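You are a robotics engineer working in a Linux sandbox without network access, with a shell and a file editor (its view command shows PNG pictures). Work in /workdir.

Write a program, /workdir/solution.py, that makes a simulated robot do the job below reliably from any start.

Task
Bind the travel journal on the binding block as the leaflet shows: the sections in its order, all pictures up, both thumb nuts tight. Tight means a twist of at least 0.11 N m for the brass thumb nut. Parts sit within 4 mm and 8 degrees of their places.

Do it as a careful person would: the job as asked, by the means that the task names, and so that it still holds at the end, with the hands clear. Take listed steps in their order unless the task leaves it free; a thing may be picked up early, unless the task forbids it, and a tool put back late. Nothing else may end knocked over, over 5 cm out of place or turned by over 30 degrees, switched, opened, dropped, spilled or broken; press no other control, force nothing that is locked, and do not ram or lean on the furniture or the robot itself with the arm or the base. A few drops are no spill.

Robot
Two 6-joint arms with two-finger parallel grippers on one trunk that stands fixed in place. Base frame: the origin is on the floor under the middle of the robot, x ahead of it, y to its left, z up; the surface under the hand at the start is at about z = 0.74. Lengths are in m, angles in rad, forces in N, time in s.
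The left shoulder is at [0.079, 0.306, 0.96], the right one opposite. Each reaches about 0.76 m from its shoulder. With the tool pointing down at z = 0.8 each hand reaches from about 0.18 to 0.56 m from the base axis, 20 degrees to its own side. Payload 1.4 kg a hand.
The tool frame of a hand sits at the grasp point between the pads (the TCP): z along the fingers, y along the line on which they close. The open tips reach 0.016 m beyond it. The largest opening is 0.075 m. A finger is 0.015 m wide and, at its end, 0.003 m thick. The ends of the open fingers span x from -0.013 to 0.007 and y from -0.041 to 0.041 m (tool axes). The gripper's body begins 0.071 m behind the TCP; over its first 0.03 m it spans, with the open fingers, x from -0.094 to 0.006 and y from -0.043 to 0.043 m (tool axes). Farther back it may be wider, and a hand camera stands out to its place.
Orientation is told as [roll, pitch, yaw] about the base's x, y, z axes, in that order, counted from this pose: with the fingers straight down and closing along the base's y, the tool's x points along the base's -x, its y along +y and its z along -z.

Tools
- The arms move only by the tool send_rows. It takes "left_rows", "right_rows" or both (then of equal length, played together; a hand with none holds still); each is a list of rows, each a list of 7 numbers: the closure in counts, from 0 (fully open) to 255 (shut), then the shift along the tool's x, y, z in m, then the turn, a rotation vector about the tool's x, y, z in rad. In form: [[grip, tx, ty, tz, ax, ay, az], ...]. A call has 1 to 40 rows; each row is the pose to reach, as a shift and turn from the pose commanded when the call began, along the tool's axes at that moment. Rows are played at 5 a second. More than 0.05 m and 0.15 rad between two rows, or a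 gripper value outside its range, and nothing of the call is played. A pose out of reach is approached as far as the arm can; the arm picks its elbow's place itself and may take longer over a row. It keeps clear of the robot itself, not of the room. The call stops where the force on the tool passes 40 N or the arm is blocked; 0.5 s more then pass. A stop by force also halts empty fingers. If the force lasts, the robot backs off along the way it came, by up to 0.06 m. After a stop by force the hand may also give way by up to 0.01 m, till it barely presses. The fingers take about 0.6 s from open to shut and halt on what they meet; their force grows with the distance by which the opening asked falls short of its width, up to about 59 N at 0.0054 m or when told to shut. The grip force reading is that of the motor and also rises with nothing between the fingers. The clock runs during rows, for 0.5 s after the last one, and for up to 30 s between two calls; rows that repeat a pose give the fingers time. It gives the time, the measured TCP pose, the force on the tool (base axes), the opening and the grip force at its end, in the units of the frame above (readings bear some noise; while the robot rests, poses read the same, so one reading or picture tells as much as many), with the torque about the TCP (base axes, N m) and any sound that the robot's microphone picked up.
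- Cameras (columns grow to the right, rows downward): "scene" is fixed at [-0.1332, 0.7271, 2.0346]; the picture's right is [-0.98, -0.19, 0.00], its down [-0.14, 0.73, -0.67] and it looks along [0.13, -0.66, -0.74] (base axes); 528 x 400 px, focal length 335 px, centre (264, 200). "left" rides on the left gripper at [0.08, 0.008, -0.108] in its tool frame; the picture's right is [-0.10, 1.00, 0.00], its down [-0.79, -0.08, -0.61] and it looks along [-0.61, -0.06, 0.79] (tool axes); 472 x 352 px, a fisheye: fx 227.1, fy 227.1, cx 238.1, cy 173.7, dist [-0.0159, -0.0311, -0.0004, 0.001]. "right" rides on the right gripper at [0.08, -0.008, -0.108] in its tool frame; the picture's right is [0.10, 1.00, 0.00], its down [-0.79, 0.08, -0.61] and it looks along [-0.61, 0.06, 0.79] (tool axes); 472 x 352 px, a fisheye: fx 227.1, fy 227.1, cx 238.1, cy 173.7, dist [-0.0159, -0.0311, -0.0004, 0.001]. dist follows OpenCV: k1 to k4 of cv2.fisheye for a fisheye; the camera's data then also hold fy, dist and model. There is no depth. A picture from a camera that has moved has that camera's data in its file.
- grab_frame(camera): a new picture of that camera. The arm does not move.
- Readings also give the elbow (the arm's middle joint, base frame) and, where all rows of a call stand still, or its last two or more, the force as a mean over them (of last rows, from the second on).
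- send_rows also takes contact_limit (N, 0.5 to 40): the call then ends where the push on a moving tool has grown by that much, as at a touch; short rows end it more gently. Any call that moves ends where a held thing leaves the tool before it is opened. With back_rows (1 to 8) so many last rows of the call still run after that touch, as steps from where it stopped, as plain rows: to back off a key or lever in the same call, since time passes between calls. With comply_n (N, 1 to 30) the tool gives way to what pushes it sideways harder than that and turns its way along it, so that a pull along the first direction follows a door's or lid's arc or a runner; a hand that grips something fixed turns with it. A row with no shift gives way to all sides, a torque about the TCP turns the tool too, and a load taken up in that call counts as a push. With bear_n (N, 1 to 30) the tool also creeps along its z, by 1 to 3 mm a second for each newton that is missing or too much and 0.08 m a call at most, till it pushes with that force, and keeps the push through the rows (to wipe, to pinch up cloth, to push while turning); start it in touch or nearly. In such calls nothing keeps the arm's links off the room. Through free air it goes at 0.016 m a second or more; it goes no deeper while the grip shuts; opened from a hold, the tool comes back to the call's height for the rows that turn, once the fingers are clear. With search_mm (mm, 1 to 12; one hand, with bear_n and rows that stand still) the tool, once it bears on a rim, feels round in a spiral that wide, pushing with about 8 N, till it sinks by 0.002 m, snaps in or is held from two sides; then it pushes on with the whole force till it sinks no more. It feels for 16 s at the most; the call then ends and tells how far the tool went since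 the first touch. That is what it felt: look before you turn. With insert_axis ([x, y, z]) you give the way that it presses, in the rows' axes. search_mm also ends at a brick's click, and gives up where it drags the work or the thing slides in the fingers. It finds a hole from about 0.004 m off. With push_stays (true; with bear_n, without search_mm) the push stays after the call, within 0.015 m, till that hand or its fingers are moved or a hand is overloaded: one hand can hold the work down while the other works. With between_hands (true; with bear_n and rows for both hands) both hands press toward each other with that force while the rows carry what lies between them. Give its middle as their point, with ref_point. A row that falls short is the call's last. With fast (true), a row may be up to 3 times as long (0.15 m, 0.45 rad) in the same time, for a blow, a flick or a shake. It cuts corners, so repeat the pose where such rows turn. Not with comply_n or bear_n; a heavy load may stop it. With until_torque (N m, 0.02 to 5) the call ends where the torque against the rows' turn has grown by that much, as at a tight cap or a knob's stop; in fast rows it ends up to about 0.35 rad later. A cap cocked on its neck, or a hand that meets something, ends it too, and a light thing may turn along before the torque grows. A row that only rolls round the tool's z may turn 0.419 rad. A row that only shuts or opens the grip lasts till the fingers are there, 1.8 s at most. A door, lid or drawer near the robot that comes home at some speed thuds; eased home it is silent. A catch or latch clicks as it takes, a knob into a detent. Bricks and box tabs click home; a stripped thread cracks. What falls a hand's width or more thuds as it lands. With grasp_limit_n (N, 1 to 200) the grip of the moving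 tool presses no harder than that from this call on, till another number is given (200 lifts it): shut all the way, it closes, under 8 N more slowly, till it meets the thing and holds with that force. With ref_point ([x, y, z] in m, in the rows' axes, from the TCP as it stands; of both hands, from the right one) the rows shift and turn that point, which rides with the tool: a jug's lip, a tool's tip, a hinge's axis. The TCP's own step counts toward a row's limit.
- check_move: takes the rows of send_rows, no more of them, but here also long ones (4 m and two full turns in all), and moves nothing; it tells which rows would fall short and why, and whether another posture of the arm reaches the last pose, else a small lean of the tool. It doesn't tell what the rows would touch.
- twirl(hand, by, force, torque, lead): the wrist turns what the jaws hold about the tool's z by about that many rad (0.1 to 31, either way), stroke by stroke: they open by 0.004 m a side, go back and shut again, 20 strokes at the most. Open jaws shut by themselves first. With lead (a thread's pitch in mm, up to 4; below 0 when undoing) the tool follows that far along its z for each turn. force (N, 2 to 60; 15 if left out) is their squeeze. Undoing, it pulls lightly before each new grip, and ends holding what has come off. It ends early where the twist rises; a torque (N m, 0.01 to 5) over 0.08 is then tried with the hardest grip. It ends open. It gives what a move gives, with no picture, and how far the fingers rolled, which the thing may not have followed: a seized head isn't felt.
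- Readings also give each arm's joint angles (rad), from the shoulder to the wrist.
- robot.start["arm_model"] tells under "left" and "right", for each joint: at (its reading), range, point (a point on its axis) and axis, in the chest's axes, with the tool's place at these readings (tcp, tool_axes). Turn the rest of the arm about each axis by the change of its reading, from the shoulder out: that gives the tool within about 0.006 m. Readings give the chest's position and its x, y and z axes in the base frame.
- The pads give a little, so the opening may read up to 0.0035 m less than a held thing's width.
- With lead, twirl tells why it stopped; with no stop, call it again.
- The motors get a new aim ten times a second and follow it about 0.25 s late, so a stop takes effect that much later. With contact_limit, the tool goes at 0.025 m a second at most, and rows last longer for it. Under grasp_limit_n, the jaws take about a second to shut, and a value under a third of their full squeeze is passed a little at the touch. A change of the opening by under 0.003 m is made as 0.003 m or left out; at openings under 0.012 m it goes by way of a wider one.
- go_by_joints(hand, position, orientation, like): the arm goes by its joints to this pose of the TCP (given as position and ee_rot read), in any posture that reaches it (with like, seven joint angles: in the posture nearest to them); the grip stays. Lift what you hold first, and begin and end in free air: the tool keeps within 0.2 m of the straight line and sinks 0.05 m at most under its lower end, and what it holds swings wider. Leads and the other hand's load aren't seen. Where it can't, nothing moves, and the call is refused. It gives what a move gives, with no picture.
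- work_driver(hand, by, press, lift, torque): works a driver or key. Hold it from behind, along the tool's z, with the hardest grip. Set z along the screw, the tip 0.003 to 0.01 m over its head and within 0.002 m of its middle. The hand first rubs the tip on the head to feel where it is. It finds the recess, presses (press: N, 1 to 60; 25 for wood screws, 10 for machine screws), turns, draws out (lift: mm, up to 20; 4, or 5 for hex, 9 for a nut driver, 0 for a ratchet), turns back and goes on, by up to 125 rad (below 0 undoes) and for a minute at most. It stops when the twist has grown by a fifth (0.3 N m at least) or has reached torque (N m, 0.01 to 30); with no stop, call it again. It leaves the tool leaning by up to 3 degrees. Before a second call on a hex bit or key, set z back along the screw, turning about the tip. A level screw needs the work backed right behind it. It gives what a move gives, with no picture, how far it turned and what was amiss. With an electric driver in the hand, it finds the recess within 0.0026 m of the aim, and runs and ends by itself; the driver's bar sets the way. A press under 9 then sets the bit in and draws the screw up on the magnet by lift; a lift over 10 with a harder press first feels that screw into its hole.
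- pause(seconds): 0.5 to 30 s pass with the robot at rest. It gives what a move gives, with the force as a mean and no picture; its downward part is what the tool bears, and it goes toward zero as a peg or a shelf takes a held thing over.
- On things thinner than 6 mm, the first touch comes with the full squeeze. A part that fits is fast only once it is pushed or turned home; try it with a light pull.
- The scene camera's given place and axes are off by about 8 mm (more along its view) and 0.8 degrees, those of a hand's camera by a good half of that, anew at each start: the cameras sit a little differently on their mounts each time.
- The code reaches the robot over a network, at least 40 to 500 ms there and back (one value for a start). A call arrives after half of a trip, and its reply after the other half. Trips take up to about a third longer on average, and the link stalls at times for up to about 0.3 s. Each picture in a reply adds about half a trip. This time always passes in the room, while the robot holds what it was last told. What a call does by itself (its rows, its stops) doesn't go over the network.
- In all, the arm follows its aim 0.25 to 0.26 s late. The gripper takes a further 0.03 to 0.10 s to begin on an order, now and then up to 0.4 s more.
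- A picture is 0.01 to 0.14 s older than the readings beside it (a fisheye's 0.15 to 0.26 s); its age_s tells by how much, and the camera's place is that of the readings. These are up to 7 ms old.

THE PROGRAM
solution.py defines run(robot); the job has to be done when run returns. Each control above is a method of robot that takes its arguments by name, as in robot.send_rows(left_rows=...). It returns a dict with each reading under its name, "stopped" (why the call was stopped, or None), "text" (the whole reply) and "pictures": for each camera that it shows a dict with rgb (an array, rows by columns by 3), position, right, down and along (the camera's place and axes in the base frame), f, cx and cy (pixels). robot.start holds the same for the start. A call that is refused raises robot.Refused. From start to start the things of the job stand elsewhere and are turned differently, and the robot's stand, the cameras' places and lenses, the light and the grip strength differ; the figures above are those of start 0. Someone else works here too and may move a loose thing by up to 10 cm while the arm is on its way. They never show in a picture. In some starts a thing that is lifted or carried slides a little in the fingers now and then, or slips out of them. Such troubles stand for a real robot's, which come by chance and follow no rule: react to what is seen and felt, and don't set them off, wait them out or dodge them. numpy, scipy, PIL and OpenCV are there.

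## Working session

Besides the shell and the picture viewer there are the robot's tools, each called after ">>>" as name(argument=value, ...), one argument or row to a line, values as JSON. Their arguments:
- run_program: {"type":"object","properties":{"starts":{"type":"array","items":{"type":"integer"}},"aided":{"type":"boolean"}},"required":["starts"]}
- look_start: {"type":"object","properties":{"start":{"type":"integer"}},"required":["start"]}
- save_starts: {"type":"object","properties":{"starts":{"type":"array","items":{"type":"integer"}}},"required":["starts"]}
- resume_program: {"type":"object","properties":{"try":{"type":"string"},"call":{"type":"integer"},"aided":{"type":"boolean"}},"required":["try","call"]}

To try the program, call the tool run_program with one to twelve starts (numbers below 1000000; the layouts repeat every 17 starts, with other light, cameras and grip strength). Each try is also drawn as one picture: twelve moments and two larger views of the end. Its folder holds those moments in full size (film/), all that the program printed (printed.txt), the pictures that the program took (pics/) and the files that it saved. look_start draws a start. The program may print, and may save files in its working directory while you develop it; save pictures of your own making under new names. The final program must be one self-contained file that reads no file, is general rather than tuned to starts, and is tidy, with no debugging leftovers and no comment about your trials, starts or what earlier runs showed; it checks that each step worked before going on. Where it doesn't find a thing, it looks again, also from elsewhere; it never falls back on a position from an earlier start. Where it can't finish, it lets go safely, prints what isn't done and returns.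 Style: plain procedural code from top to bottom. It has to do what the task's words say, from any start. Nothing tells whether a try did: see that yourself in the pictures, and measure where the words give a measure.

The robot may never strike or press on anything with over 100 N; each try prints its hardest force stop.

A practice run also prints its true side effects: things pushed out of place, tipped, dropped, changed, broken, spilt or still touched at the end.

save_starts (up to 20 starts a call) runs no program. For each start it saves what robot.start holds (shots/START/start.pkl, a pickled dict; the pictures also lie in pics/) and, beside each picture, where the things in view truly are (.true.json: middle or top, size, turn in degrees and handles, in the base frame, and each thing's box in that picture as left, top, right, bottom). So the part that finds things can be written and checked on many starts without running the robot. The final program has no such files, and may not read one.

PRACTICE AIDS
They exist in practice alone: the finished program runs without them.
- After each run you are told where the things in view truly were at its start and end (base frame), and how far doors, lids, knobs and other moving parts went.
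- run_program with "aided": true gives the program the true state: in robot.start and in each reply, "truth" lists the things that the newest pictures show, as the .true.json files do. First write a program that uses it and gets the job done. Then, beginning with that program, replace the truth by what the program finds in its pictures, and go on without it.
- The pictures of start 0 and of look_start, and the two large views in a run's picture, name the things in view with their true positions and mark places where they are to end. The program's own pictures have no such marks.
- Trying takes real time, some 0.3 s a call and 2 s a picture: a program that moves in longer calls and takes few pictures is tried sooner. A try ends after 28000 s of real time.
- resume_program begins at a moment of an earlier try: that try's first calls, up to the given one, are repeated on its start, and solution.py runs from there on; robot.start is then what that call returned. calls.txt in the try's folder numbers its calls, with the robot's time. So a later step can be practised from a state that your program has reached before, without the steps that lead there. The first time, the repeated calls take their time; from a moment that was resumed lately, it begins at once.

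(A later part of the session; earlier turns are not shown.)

View /workdir/v/a.png

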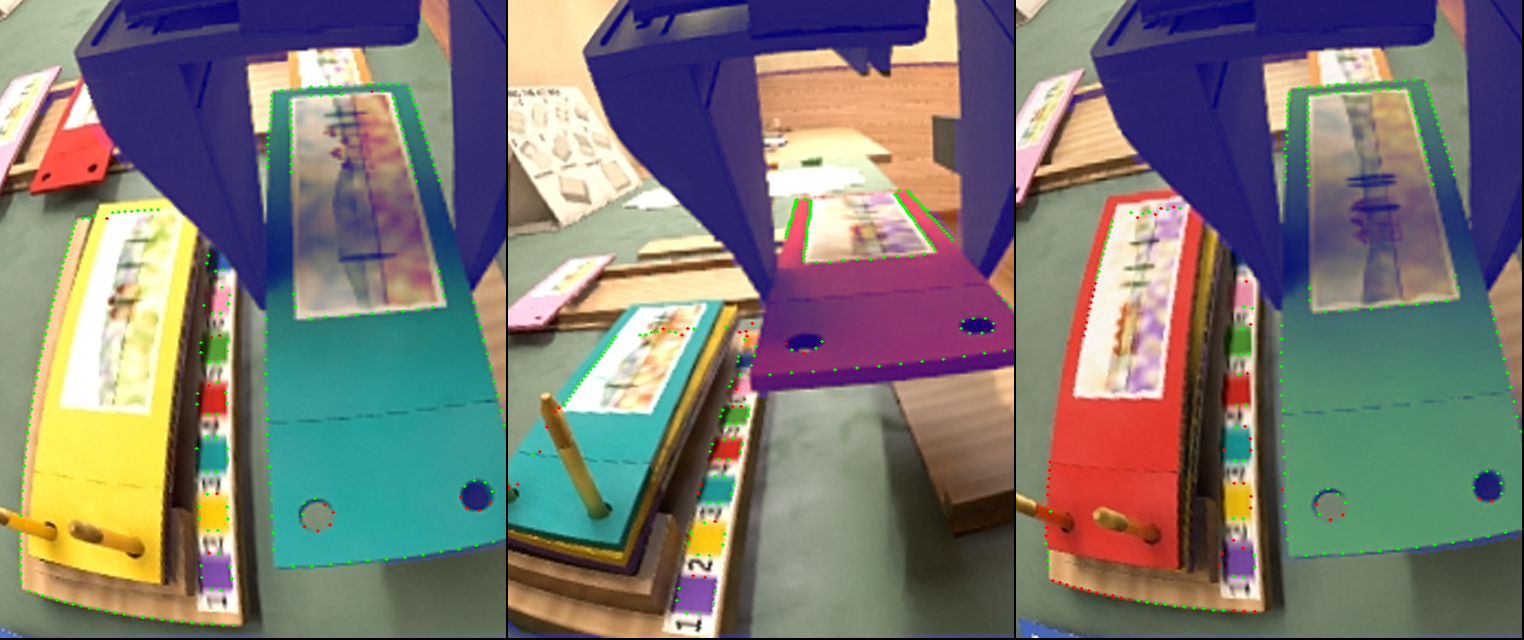

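```bash
cd /workdir; wc -l src/*.py dv.py solution.py; cat src/10_geometry.py src/20_camera.py
```

```text
  139 src/10_geometry.py
  292 src/20_camera.py
  245 src/30_arms.py
  218 src/40_models.py
   63 src/45_travel.py
   83 src/50_survey.py
   86 src/55_grasps.py
   81 src/60_handling.py
  144 dv.py
   39 solution.py
 1390 total
"""Bind the travel journal: post bar, back cover, sections, front cover, washers, thumb nuts."""
from types import SimpleNamespace as Record

import cv2
import numpy as np
from scipy.spatial.transform import Rotation

# ---------------------------------------------------------------- poses and arm kinematics

HANDS = ("left", "right")
SIDE = {"left": 1.0, "right": -1.0}
TOOL_DOWN = np.diag([-1.0, 1.0, -1.0])
UP = np.array([0.0, 0.0, 1.0])

# Both arms' joint angles are kept in the right arm's sense.
JOINT_LOW = np.array([-1.2, -1.4, 0.55, -1.49, 0.2, -2.02])
JOINT_HIGH = np.array([1.2, 2.0, 2.9, 1.49, 2.94, 2.02])
SHOULDER_X, SHOULDER_Y, SHOULDER_Z, SHOULDER_OUT = 0.06, 0.3, 0.96, 0.02
UPPER_ARM, FOREARM, FOREARM_RISE, WRIST_DROP = 0.264, 0.245, 0.06, 0.074
WRIST_TO_TCP = np.array([0.044, 0.0, 0.1662])


def unit(v):
    v = np.asarray(v, float)
    return v / (np.linalg.norm(v, axis=-1, keepdims=True) + 1e-12)


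def wrap(angle):
    return (angle + np.pi) % (2 * np.pi) - np.pi


def turn(w):
    """Rotation matrix of a rotation vector."""
    return cv2.Rodrigues(np.array(w, float))[0]


def turn_of(R):
    """Rotation vector of a rotation matrix."""
    return Rotation.from_matrix(R).as_rotvec()


def pose(p=(0, 0, 0), R=None):
    T = np.eye(4)
    T[:3, 3] = p
    if R is not None:
        T[:3, :3] = R
    return T


def flat_pose(x, y, z, yaw):
    return pose((x, y, z), turn((0, 0, yaw)))


def yaw_of(T):
    return np.arctan2(T[1, 0], T[0, 0])


def inverse(T):
    return pose(-T[:3, :3].T @ T[:3, 3], T[:3, :3].T)


def apply(T, points):
    return np.asarray(points, float) @ T[:3, :3].T + T[:3, 3]


def shifted(T, d):
    """The pose moved by d in the base frame."""
    return pose(T[:3, 3] + np.asarray(d, float), T[:3, :3])


def nudged(T, d):
    """The pose moved by d[:3] and turned by d[3:] about its own origin, in the outer frame's axes."""
    return pose(T[:3, 3] + d[:3], turn(d[3:]) @ T[:3, :3])


def difference(A, B):
    """The six numbers by which nudged() takes B to A."""
    return np.r_[A[:3, 3] - B[:3, 3], turn_of(A[:3, :3] @ B[:3, :3].T)]


def between(A, B, share):
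    return nudged(A, share * difference(B, A))


def distance(A, B):
    """Level distance between two poses."""
    return np.linalg.norm(A[:2, 3] - B[:2, 3])


def chain(hand, q):
    """Tool pose, and each joint's axis and a point on it."""
    R = turn((0, 0, q[0]))
    base = np.array([SHOULDER_X, SIDE[hand] * SHOULDER_Y, SHOULDER_Z])
    across = R[:, 1]
    shoulder = base + R[:, 0] * SHOULDER_OUT
    R = R @ turn((0, q[1], 0))
    elbow = shoulder + R[:, 2] * UPPER_ARM
    R = R @ turn((0, q[2] - np.pi / 2, 0))
    wrist = elbow + R @ (FOREARM, 0, FOREARM_RISE)
    R = R @ turn((0, q[3] - np.pi / 2, 0))
    centre = wrist - R[:, 2] * WRIST_DROP
    swing = -R[:, 0]
    R = R @ turn((np.pi / 2 - q[4], 0, 0)) @ turn((0, 0, -q[5])) @ TOOL_DOWN
    axes = np.array([UP, across, across, across, swing, R[:, 2]])
    points = np.array([base, shoulder, elbow, wrist, centre, centre])
    return pose(centre + R @ WRIST_TO_TCP, R), axes, points


def forward(hand, q):
    return chain(hand, q)[0]


def jacobian(hand, q):
    T, axes, points = chain(hand, q)
    return np.vstack([np.cross(axes, T[:3, 3] - points).T, axes.T])


def joints_for(hand, T):
    """Elbow-up joint angles for a tool pose; an elbow angle below zero means it is too far."""
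    centre = T[:3, 3] - T[:3, :3] @ WRIST_TO_TCP - (SHOULDER_X, SIDE[hand] * SHOULDER_Y, SHOULDER_Z)
    q1 = np.arctan2(centre[1], centre[0])
    local = turn((0, 0, -q1)) @ T[:3, :3] @ TOOL_DOWN
    pitch = np.arctan2(local[0, 2], local[2, 2])
    swing = np.arcsin(np.clip(-local[1, 2], -1, 1))
    rest = turn((-swing, 0, 0)) @ turn((0, -pitch, 0)) @ local
    out = np.hypot(centre[0], centre[1]) - SHOULDER_OUT + WRIST_DROP * np.sin(pitch)
    up = centre[2] + WRIST_DROP * np.cos(pitch)
    fore, span = np.hypot(FOREARM, FOREARM_RISE), np.hypot(out, up)
    cosine = (span ** 2 - UPPER_ARM ** 2 - fore ** 2) / (2 * UPPER_ARM * fore)
    bend = np.arccos(np.clip(cosine, -1, 1))
    q2 = np.arctan2(out, up) - np.arctan2(fore * np.sin(bend), UPPER_ARM + fore * np.cos(bend))
    q3 = bend + np.arctan2(FOREARM_RISE, FOREARM) - 10 * max(cosine - 1, 0)
    return np.array([q1, q2, q3, wrap(pitch - q2 - q3 + np.pi), np.pi / 2 - swing,
                     -np.arctan2(rest[1, 0], rest[0, 0])])


def read_pose(reply, hand):
    angles = Rotation.from_euler("xyz", reply[hand + "_ee_rot"])
    return pose(reply[hand + "_position"], angles.as_matrix() @ TOOL_DOWN)


# ---------------------------------------------------------------- hand cameras

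GREY = 110.0


def make_lens(picture):
    return Record(f=picture["f"], centre=np.array([picture["cx"], picture["cy"]]),
                  k=np.asarray(picture["dist"], float), size=picture["rgb"].shape[1::-1])


def distortion(lens, angle):
    a2 = angle * angle
    return 1 + a2 * (lens.k[0] + a2 * (lens.k[1] + a2 * (lens.k[2] + a2 * lens.k[3])))


def pixels_of(lens, points):
    """Pixels of points given in the camera's frame."""
    r = np.hypot(points[..., 0], points[..., 1]) + 1e-12
    angle = np.minimum(np.arctan2(r, points[..., 2]), 1.45)
    return points[..., :2] * (lens.f * angle * distortion(lens, angle) / r)[..., None] + lens.centre


def rays_of(lens, pixels):
    """Unit rays, in the camera's frame, through pixels."""
    x = (np.asarray(pixels, float) - lens.centre) / lens.f
    r = np.linalg.norm(x, axis=-1) + 1e-12
    angle = r.copy()
    for _ in range(10):
        angle = np.minimum(r / distortion(lens, angle), 1.45)
    return np.concatenate([x * (np.sin(angle) / r)[..., None], np.cos(angle)[..., None]], -1)


def project(view, points):
    return pixels_of(view.lens, (np.asarray(points, float) - view.T[:3, 3]) @ view.T[:3, :3])


def on_plane(view, pixels, z):
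    """Where the rays through pixels meet the level plane at height z."""
    rays = rays_of(view.lens, pixels) @ view.T[:3, :3].T
    return view.T[:3, 3] + rays * ((z - view.T[2, 3]) / np.minimum(rays[..., 2], -1e-3))[..., None]


def sample(image, pixels):
    """Interpolated image values; the result has the pixels' shape."""
    flat = np.asarray(pixels, np.float32).reshape(-1, 2)
    count = len(flat)
    padded = np.zeros((-(-max(count, 1) // 1024) * 1024, 2), np.float32)
    padded[:count] = flat
    values = cv2.remap(image, padded.reshape(-1, 1024, 2), None, cv2.INTER_LINEAR)
    return values.reshape((-1,) + image.shape[2:])[:count].reshape(np.shape(pixels)[:-1] + image.shape[2:])


# One finger's outline as its camera sees it, in tool axes from the pad's face: back, tip, inner edge.
FINGER_OUTLINE = 1e-3 * np.array([(6.3, 17.6, -37.9), (5.75, 7.4, -12.4), (5.4, 2.55, 15.9), (4.55, 0.3, 16.0),
                                  (-5.8, 0.3, 16.65), (-17.9, 0.1, 2.0), (-51.3, 2.3, -35.2)])
FINGER_ROOT = 1e-3 * np.array([(-70, 3, -58), (6, 0, -66), (6, 27, -64), (6, 24, -50)])
TIP_DEPTH = 0.016
GRIPPER_FRONT = 1e-3 * np.array([(6, y, -60) for y in np.linspace(-64, 64, 9)])


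def clear_mask(lens, mount, opening):
    """Pixels that show the room: inside the lens's circle and not hidden by the gripper."""
    width, height = lens.size
    columns, rows = np.meshgrid(np.arange(width), np.arange(height))
    inside = np.hypot(columns - lens.centre[0], rows - lens.centre[1]) < 0.98 * width / 2
    inside &= (rows > 1) & (columns > 1) & (columns < width - 2)
    hidden = np.zeros((height, width), np.uint8)
    to_camera = inverse(mount)
    for sign in (1, -1):
        corners = (np.vstack([FINGER_OUTLINE, FINGER_ROOT]) + (0, opening / 2, 0)) * (1, sign, 1)
        ring = np.vstack([np.linspace(a, b, 5) for a, b in zip(corners, np.roll(corners, -1, 0))])
        cv2.fillPoly(hidden, [np.round(pixels_of(lens, apply(to_camera, ring))).astype(np.int32)], 1)
    front = pixels_of(lens, apply(to_camera, GRIPPER_FRONT))
    body = np.vstack([front, (front[-1, 0], height), (front[0, 0], height)])
    cv2.fillPoly(hidden, [np.round(body).astype(np.int32)], 1)
    hidden = cv2.dilate(hidden, cv2.getStructuringElement(cv2.MORPH_ELLIPSE, (5, 5)))
    return (inside & (hidden == 0)).astype(np.float32)


def without(view, corners):
    """The view with what lies behind a convex body masked out."""
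    corners = np.asarray(corners, float)
    between = np.vstack([corners * t + corners[:, None].reshape(-1, 1, 3) * (1 - t) for t in (0, 0.25, 0.5)])
    pixels = np.round(project(view, between.reshape(-1, 3))).astype(np.int32)
    hidden = np.zeros(view.clear.shape, np.uint8)
    cv2.fillConvexPoly(hidden, cv2.convexHull(pixels), 1)
    masked = Record(**vars(view))
    masked.clear = view.clear * (cv2.dilate(hidden, np.ones((5, 5), np.uint8)) == 0)
    return masked


# ---------------------------------------------------------------- fitting outlines to edges

def line_edge(a, b, outward, like, spacing=0.004, sigma=0.35):
    """Sample points of a straight edge; like() rates the colour expected on its inner side."""
    a, b = np.array(a, float), np.array(b, float)
    count = max(2, int(round(np.linalg.norm(b - a) / spacing)))
    points = a + ((np.arange(count) + 0.5) / count)[:, None] * (b - a)
    return Record(points=points, tangents=np.tile(unit(b - a), (count, 1)),
                  outward=np.tile(unit(outward), (count, 1)), like=like, sigma=sigma)


def arc_edge(centre, radius, angles, sense, like, sigma=0.35):
    """Sample points of a circle about z; sense is 1 for a disc's rim and -1 for a hole's."""
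    radial = np.stack([np.cos(angles), np.sin(angles), np.zeros(len(angles))], 1)
    return Record(points=np.array(centre, float) + radius * radial, tangents=np.cross(UP, radial),
                  outward=sense * radial, like=like, sigma=sigma)


def find_edges(view, T, edges, reach):
    """Searches across each modelled edge point for the picture's edge."""
    sizes = [len(e.points) for e in edges]
    local = np.vstack([e.points for e in edges])
    points = apply(T, local)
    at = project(view, points)
    along = unit(project(view, points + 1e-4 * np.vstack([e.tangents for e in edges]) @ T[:3, :3].T) - at)
    out = project(view, points + 1e-4 * np.vstack([e.outward for e in edges]) @ T[:3, :3].T) - at
    normal = along[:, ::-1] * (-1, 1)
    normal = normal * np.where((normal * out).sum(1) < 0, -1, 1)[:, None]
    steps = np.arange(-np.ceil(reach) - 2.5, np.ceil(reach) + 2.6, 0.5)
    grid = at[:, None] + steps[None, :, None] * normal[:, None]
    profile = sum(sample(view.image, grid + k * along[:, None]) for k in (-0.8, 0, 0.8)) / 3
    strength = np.linalg.norm(profile[:, 4:] - profile[:, :-4], axis=2)[:, 2:-2]
    likeness = np.vstack([e.like(p) for e, p in zip(edges, np.split(profile, np.cumsum(sizes)[:-1]))])
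    clear = sample(view.clear, grid) > 0.99
    offsets = steps[5:-5]
    before, peak, after = strength[:, :-2], strength[:, 1:-1], strength[:, 2:]
    inner, outer = likeness[:, 1:-9], likeness[:, 9:-1]
    score = np.sqrt(peak) * inner * (1.15 - np.minimum(outer / (inner + 1e-3), 1))
    score *= (peak >= before) & (peak > after) & (peak > 0.07) & clear[:, 3:-7] & clear[:, 7:-3]
    score *= (inner > 0.15) * np.exp(-0.5 * (offsets / (0.8 * reach)) ** 2)
    rows, best = np.arange(len(at)), score.argmax(1)
    a, b, c = before[rows, best], peak[rows, best], after[rows, best]
    shift = offsets[best] + 0.25 * (a - c) / np.minimum(a - 2 * b + c, -1e-6)
    middle = len(steps) // 2
    visible = clear[:, middle - 3:middle + 4].all(1)
    found = visible & (score[rows, best] > 0)
    sigma = np.repeat([e.sigma for e in edges], sizes) * np.hypot(1, 0.2 / np.maximum(b, 1e-3))
    return Record(local=local[found], pixels=(at + shift[:, None] * normal)[found], normal=normal[found],
                  sigma=sigma[found], visible=int(visible.sum()), total=len(at),
                  edge=np.repeat(np.arange(len(edges)), sizes)[found])


def edge_errors(view, T, found):
    """Pixel errors of the found edge points, and how they change as the pose is nudged."""
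    points = apply(T, found.local)
    at = project(view, points)
    slope = np.stack([((project(view, points + 1e-5 * e) - at) * found.normal).sum(1) / 1e-5 for e in np.eye(3)], 1)
    return ((found.pixels - at) * found.normal).sum(1), np.hstack([slope, np.cross(points - T[:3, 3], slope)])


def fit_outline(view, T, outline, spread, reaches=(6, 4, 2.5, 2)):
    """Moves a pose till the outline lies on the picture's edges.

    outline(eye) gives the edges for a camera at eye in the thing's frame; spread holds how far
    the pose may be off (six standard deviations, or their covariance).
    """
    spread = np.asarray(spread, float)
    prior = np.zeros((7, 7))
    prior[:6, :6] = np.diag(spread ** -2.0) if spread.ndim == 1 else np.linalg.inv(spread)
    prior[6, 6] = 0.1 ** -2
    guess, swell = T, 0.0
    for reach in reaches:
        found = find_edges(view, T, outline(apply(inverse(T), view.T[:3, 3])), reach)
        if len(found.local) < 6:
            return Record(T=guess, support=0.0, seen=found.visible / found.total, count=0, info=np.zeros((6, 6)))
        for scale in (reach, 0.5 * reach, max(0.25 * reach, 0.6)):
            errors, slopes = edge_errors(view, T, found)
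            errors, slopes = errors - swell, np.c_[slopes, np.ones(len(errors))]
            weights = 1 / ((1 + (errors / scale) ** 2) ** 2 * (found.sigma ** 2 + (0.2 * scale) ** 2))
            info = slopes.T @ (slopes * weights[:, None])
            step = np.linalg.solve(info + prior, slopes.T @ (weights * errors) - prior @ np.r_[difference(T, guess), swell])
            T, swell = nudged(T, step[:6]), swell + step[6]
    good = np.abs(edge_errors(view, T, found)[0] - swell) < 0.9
    info = info[:6, :6] - np.outer(info[:6, 6], info[6, :6]) / (info[6, 6] + prior[6, 6])
    return Record(T=T, support=good.sum() / max(found.visible, 1), seen=found.visible / found.total,
                  count=int(good.sum()), info=info, found=found, good=good)


def like_paint(colour, dimmest=0.6, brightest=1.55, spread=0.09):
    """Rates colours by their nearness to a paint under dimmer or brighter light, which may burn it out."""
    gains = np.geomspace(dimmest, brightest, 2 + int(np.log(brightest / dimmest) / 0.12))
    shades = (np.minimum(gains[:, None] * colour, 255) / GREY).astype(np.float32)
    sizes = (shades ** 2).sum(1)
    scales = (spread * np.sqrt(sizes) + 0.04) ** -2

    def rate(values):
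        misses = ((values ** 2).sum(-1)[..., None] - 2 * values @ shades.T + sizes) * scales
        return np.exp(-0.5 * misses.min(-1))
    return rate


def highest(level):
    """Rates the parts of each profile by a level, from its lowest to its highest."""
    low, high = level.min(-1, keepdims=True), level.max(-1, keepdims=True)
    return 0.05 + 0.95 * (level - low) / (high - low + 1e-3)


def like_darker(values):
    return highest(-values.sum(-1))


def like_brighter(values):
    return highest(values.sum(-1))


def brassiness(values):
    return values @ np.float32([0.8, 0.4, -1.2]) / (values.sum(-1) + 0.3) ** 0.75


def like_brass(values):
    return highest(brassiness(values))


def finger_edges(opening):
    edges = []
    for sign in (1, -1):
        corners = (FINGER_OUTLINE + (0, opening / 2, 0)) * (1, sign, 1)
        outward = [(0, sign, 0), (0, sign, 0), (0, 0, 1), (0, -sign, 0), (0, -sign, 0), (0, -sign, 0)]
        for a, b, out in zip(corners[:-1], corners[1:], outward):
            trim = 0.08 if np.linalg.norm(b - a) > 0.004 else 0.1
            edges.append(line_edge(a + trim * (b - a), b - trim * (b - a), out, like_darker, 0.003))
    return edges


def find_mount(view, nominal, opening):
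    """The camera's true place on its hand, from the fingers in a picture with a light background."""
    own = Record(image=view.image, lens=view.lens, T=np.eye(4), clear=np.ones(view.image.shape[:2], np.float32))
    edges = finger_edges(opening)
    lever = np.eye(6)
    lever[:3, 3:] = np.cross(np.eye(3), inverse(nominal)[:3, 3]).T
    spread = lever @ np.diag([0.0035] * 3 + [0.005] * 3) ** 2 @ lever.T
    fit = fit_outline(own, inverse(nominal), lambda eye: edges, spread, (18, 12, 8, 5, 3, 2, 2))
    return inverse(fit.T), fit.support


# ---------------------------------------------------------------- searching a picture for a flat pattern

WORK_AREA = np.array([[0.12, -0.66], [0.86, 0.66]])


def patch(u0, u1, v0, v1, step=0.008):
    """Points spread over a rectangle."""
    u, v = np.meshgrid(*[np.linspace(a, b, 1 + int(round((b - a) / step))) for a, b in ((u0, u1), (v0, v1))])
    return np.stack([u.ravel(), v.ravel(), 0 * u.ravel()], 1)


def border(u0, u1, v0, v1, step=0.012):
    return np.vstack([patch(u0, u1, v0, v0, step), patch(u0, u1, v1, v1, step),
                      patch(u0, u0, v0, v1, step), patch(u1, u1, v0, v1, step)])


def from_above(view, z, cell, area=WORK_AREA, farthest=0.5):
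    """The picture laid out on the level plane at height z."""
    low = np.maximum(area[0], view.T[:2, 3] - farthest)
    high = np.maximum(np.minimum(area[1], view.T[:2, 3] + farthest), low + 4 * cell)
    x, y = np.meshgrid(np.arange(low[0], high[0], cell), np.arange(low[1], high[1], cell), indexing="ij")
    points = np.stack([x, y, np.full(x.shape, z)], -1)
    pixels = project(view, points)
    clear = (sample(view.clear, pixels) > 0.99) & (np.linalg.norm(points - view.T[:3, 3], axis=-1) < farthest)
    return Record(image=sample(view.image, pixels), clear=clear.astype(np.float32), points=points, cell=cell)


def match_pattern(plan, marks, yaws, count=2, stride=2):
    """The best flat poses of a pattern in a plan. Each mark is a colour rating, its points and its weight."""
    maps = [rate(plan.image) * plan.clear for rate, _, _ in marks]
    size = np.linalg.norm(marks[0][1], axis=1).max()
    box = 2 * int(size / plan.cell) + 1
    filled = cv2.boxFilter(maps[0], -1, (box, box), normalize=False, borderType=cv2.BORDER_CONSTANT) * plan.cell ** 2
    spots = np.argwhere(filled[::stride, ::stride] > 0.25 * len(marks[0][1]) * 0.008 ** 2) * stride
    if not len(spots):
        return []
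    pad = int(max(np.linalg.norm(points, axis=1).max() for _, points, _ in marks) / plan.cell) + 2
    width = plan.clear.shape[1] + 2 * pad
    clear, maps = np.pad(plan.clear, pad).ravel(), [np.pad(m, pad).ravel() for m in maps]
    origins = (spots + pad) @ (width, 1)
    scores = np.zeros((len(spots), len(yaws)))
    for k, yaw in enumerate(yaws):
        for values, (_, points, weight) in zip(maps, marks):
            at = origins[:, None] + np.round((points @ turn((0, 0, yaw)).T)[:, :2] / plan.cell).astype(int) @ (width, 1)
            seen = clear[at].mean(1)
            scores[:, k] += weight * values[at].mean(1) / np.maximum(seen, 0.65 if weight > 0 else 0.3)
    found = []
    for _ in range(count):
        spot, k = np.unravel_index(scores.argmax(), scores.shape)
        if scores[spot, k] > 0.3:
            found.append(flat_pose(*plan.points[tuple(spots[spot])], yaws[k]))
        near = np.linalg.norm(spots - spots[spot], axis=1) * plan.cell < 0.6 * size
        scores[np.ix_(near, np.abs(wrap(yaws - yaws[k])) < 0.7)] = 0
    return found
```

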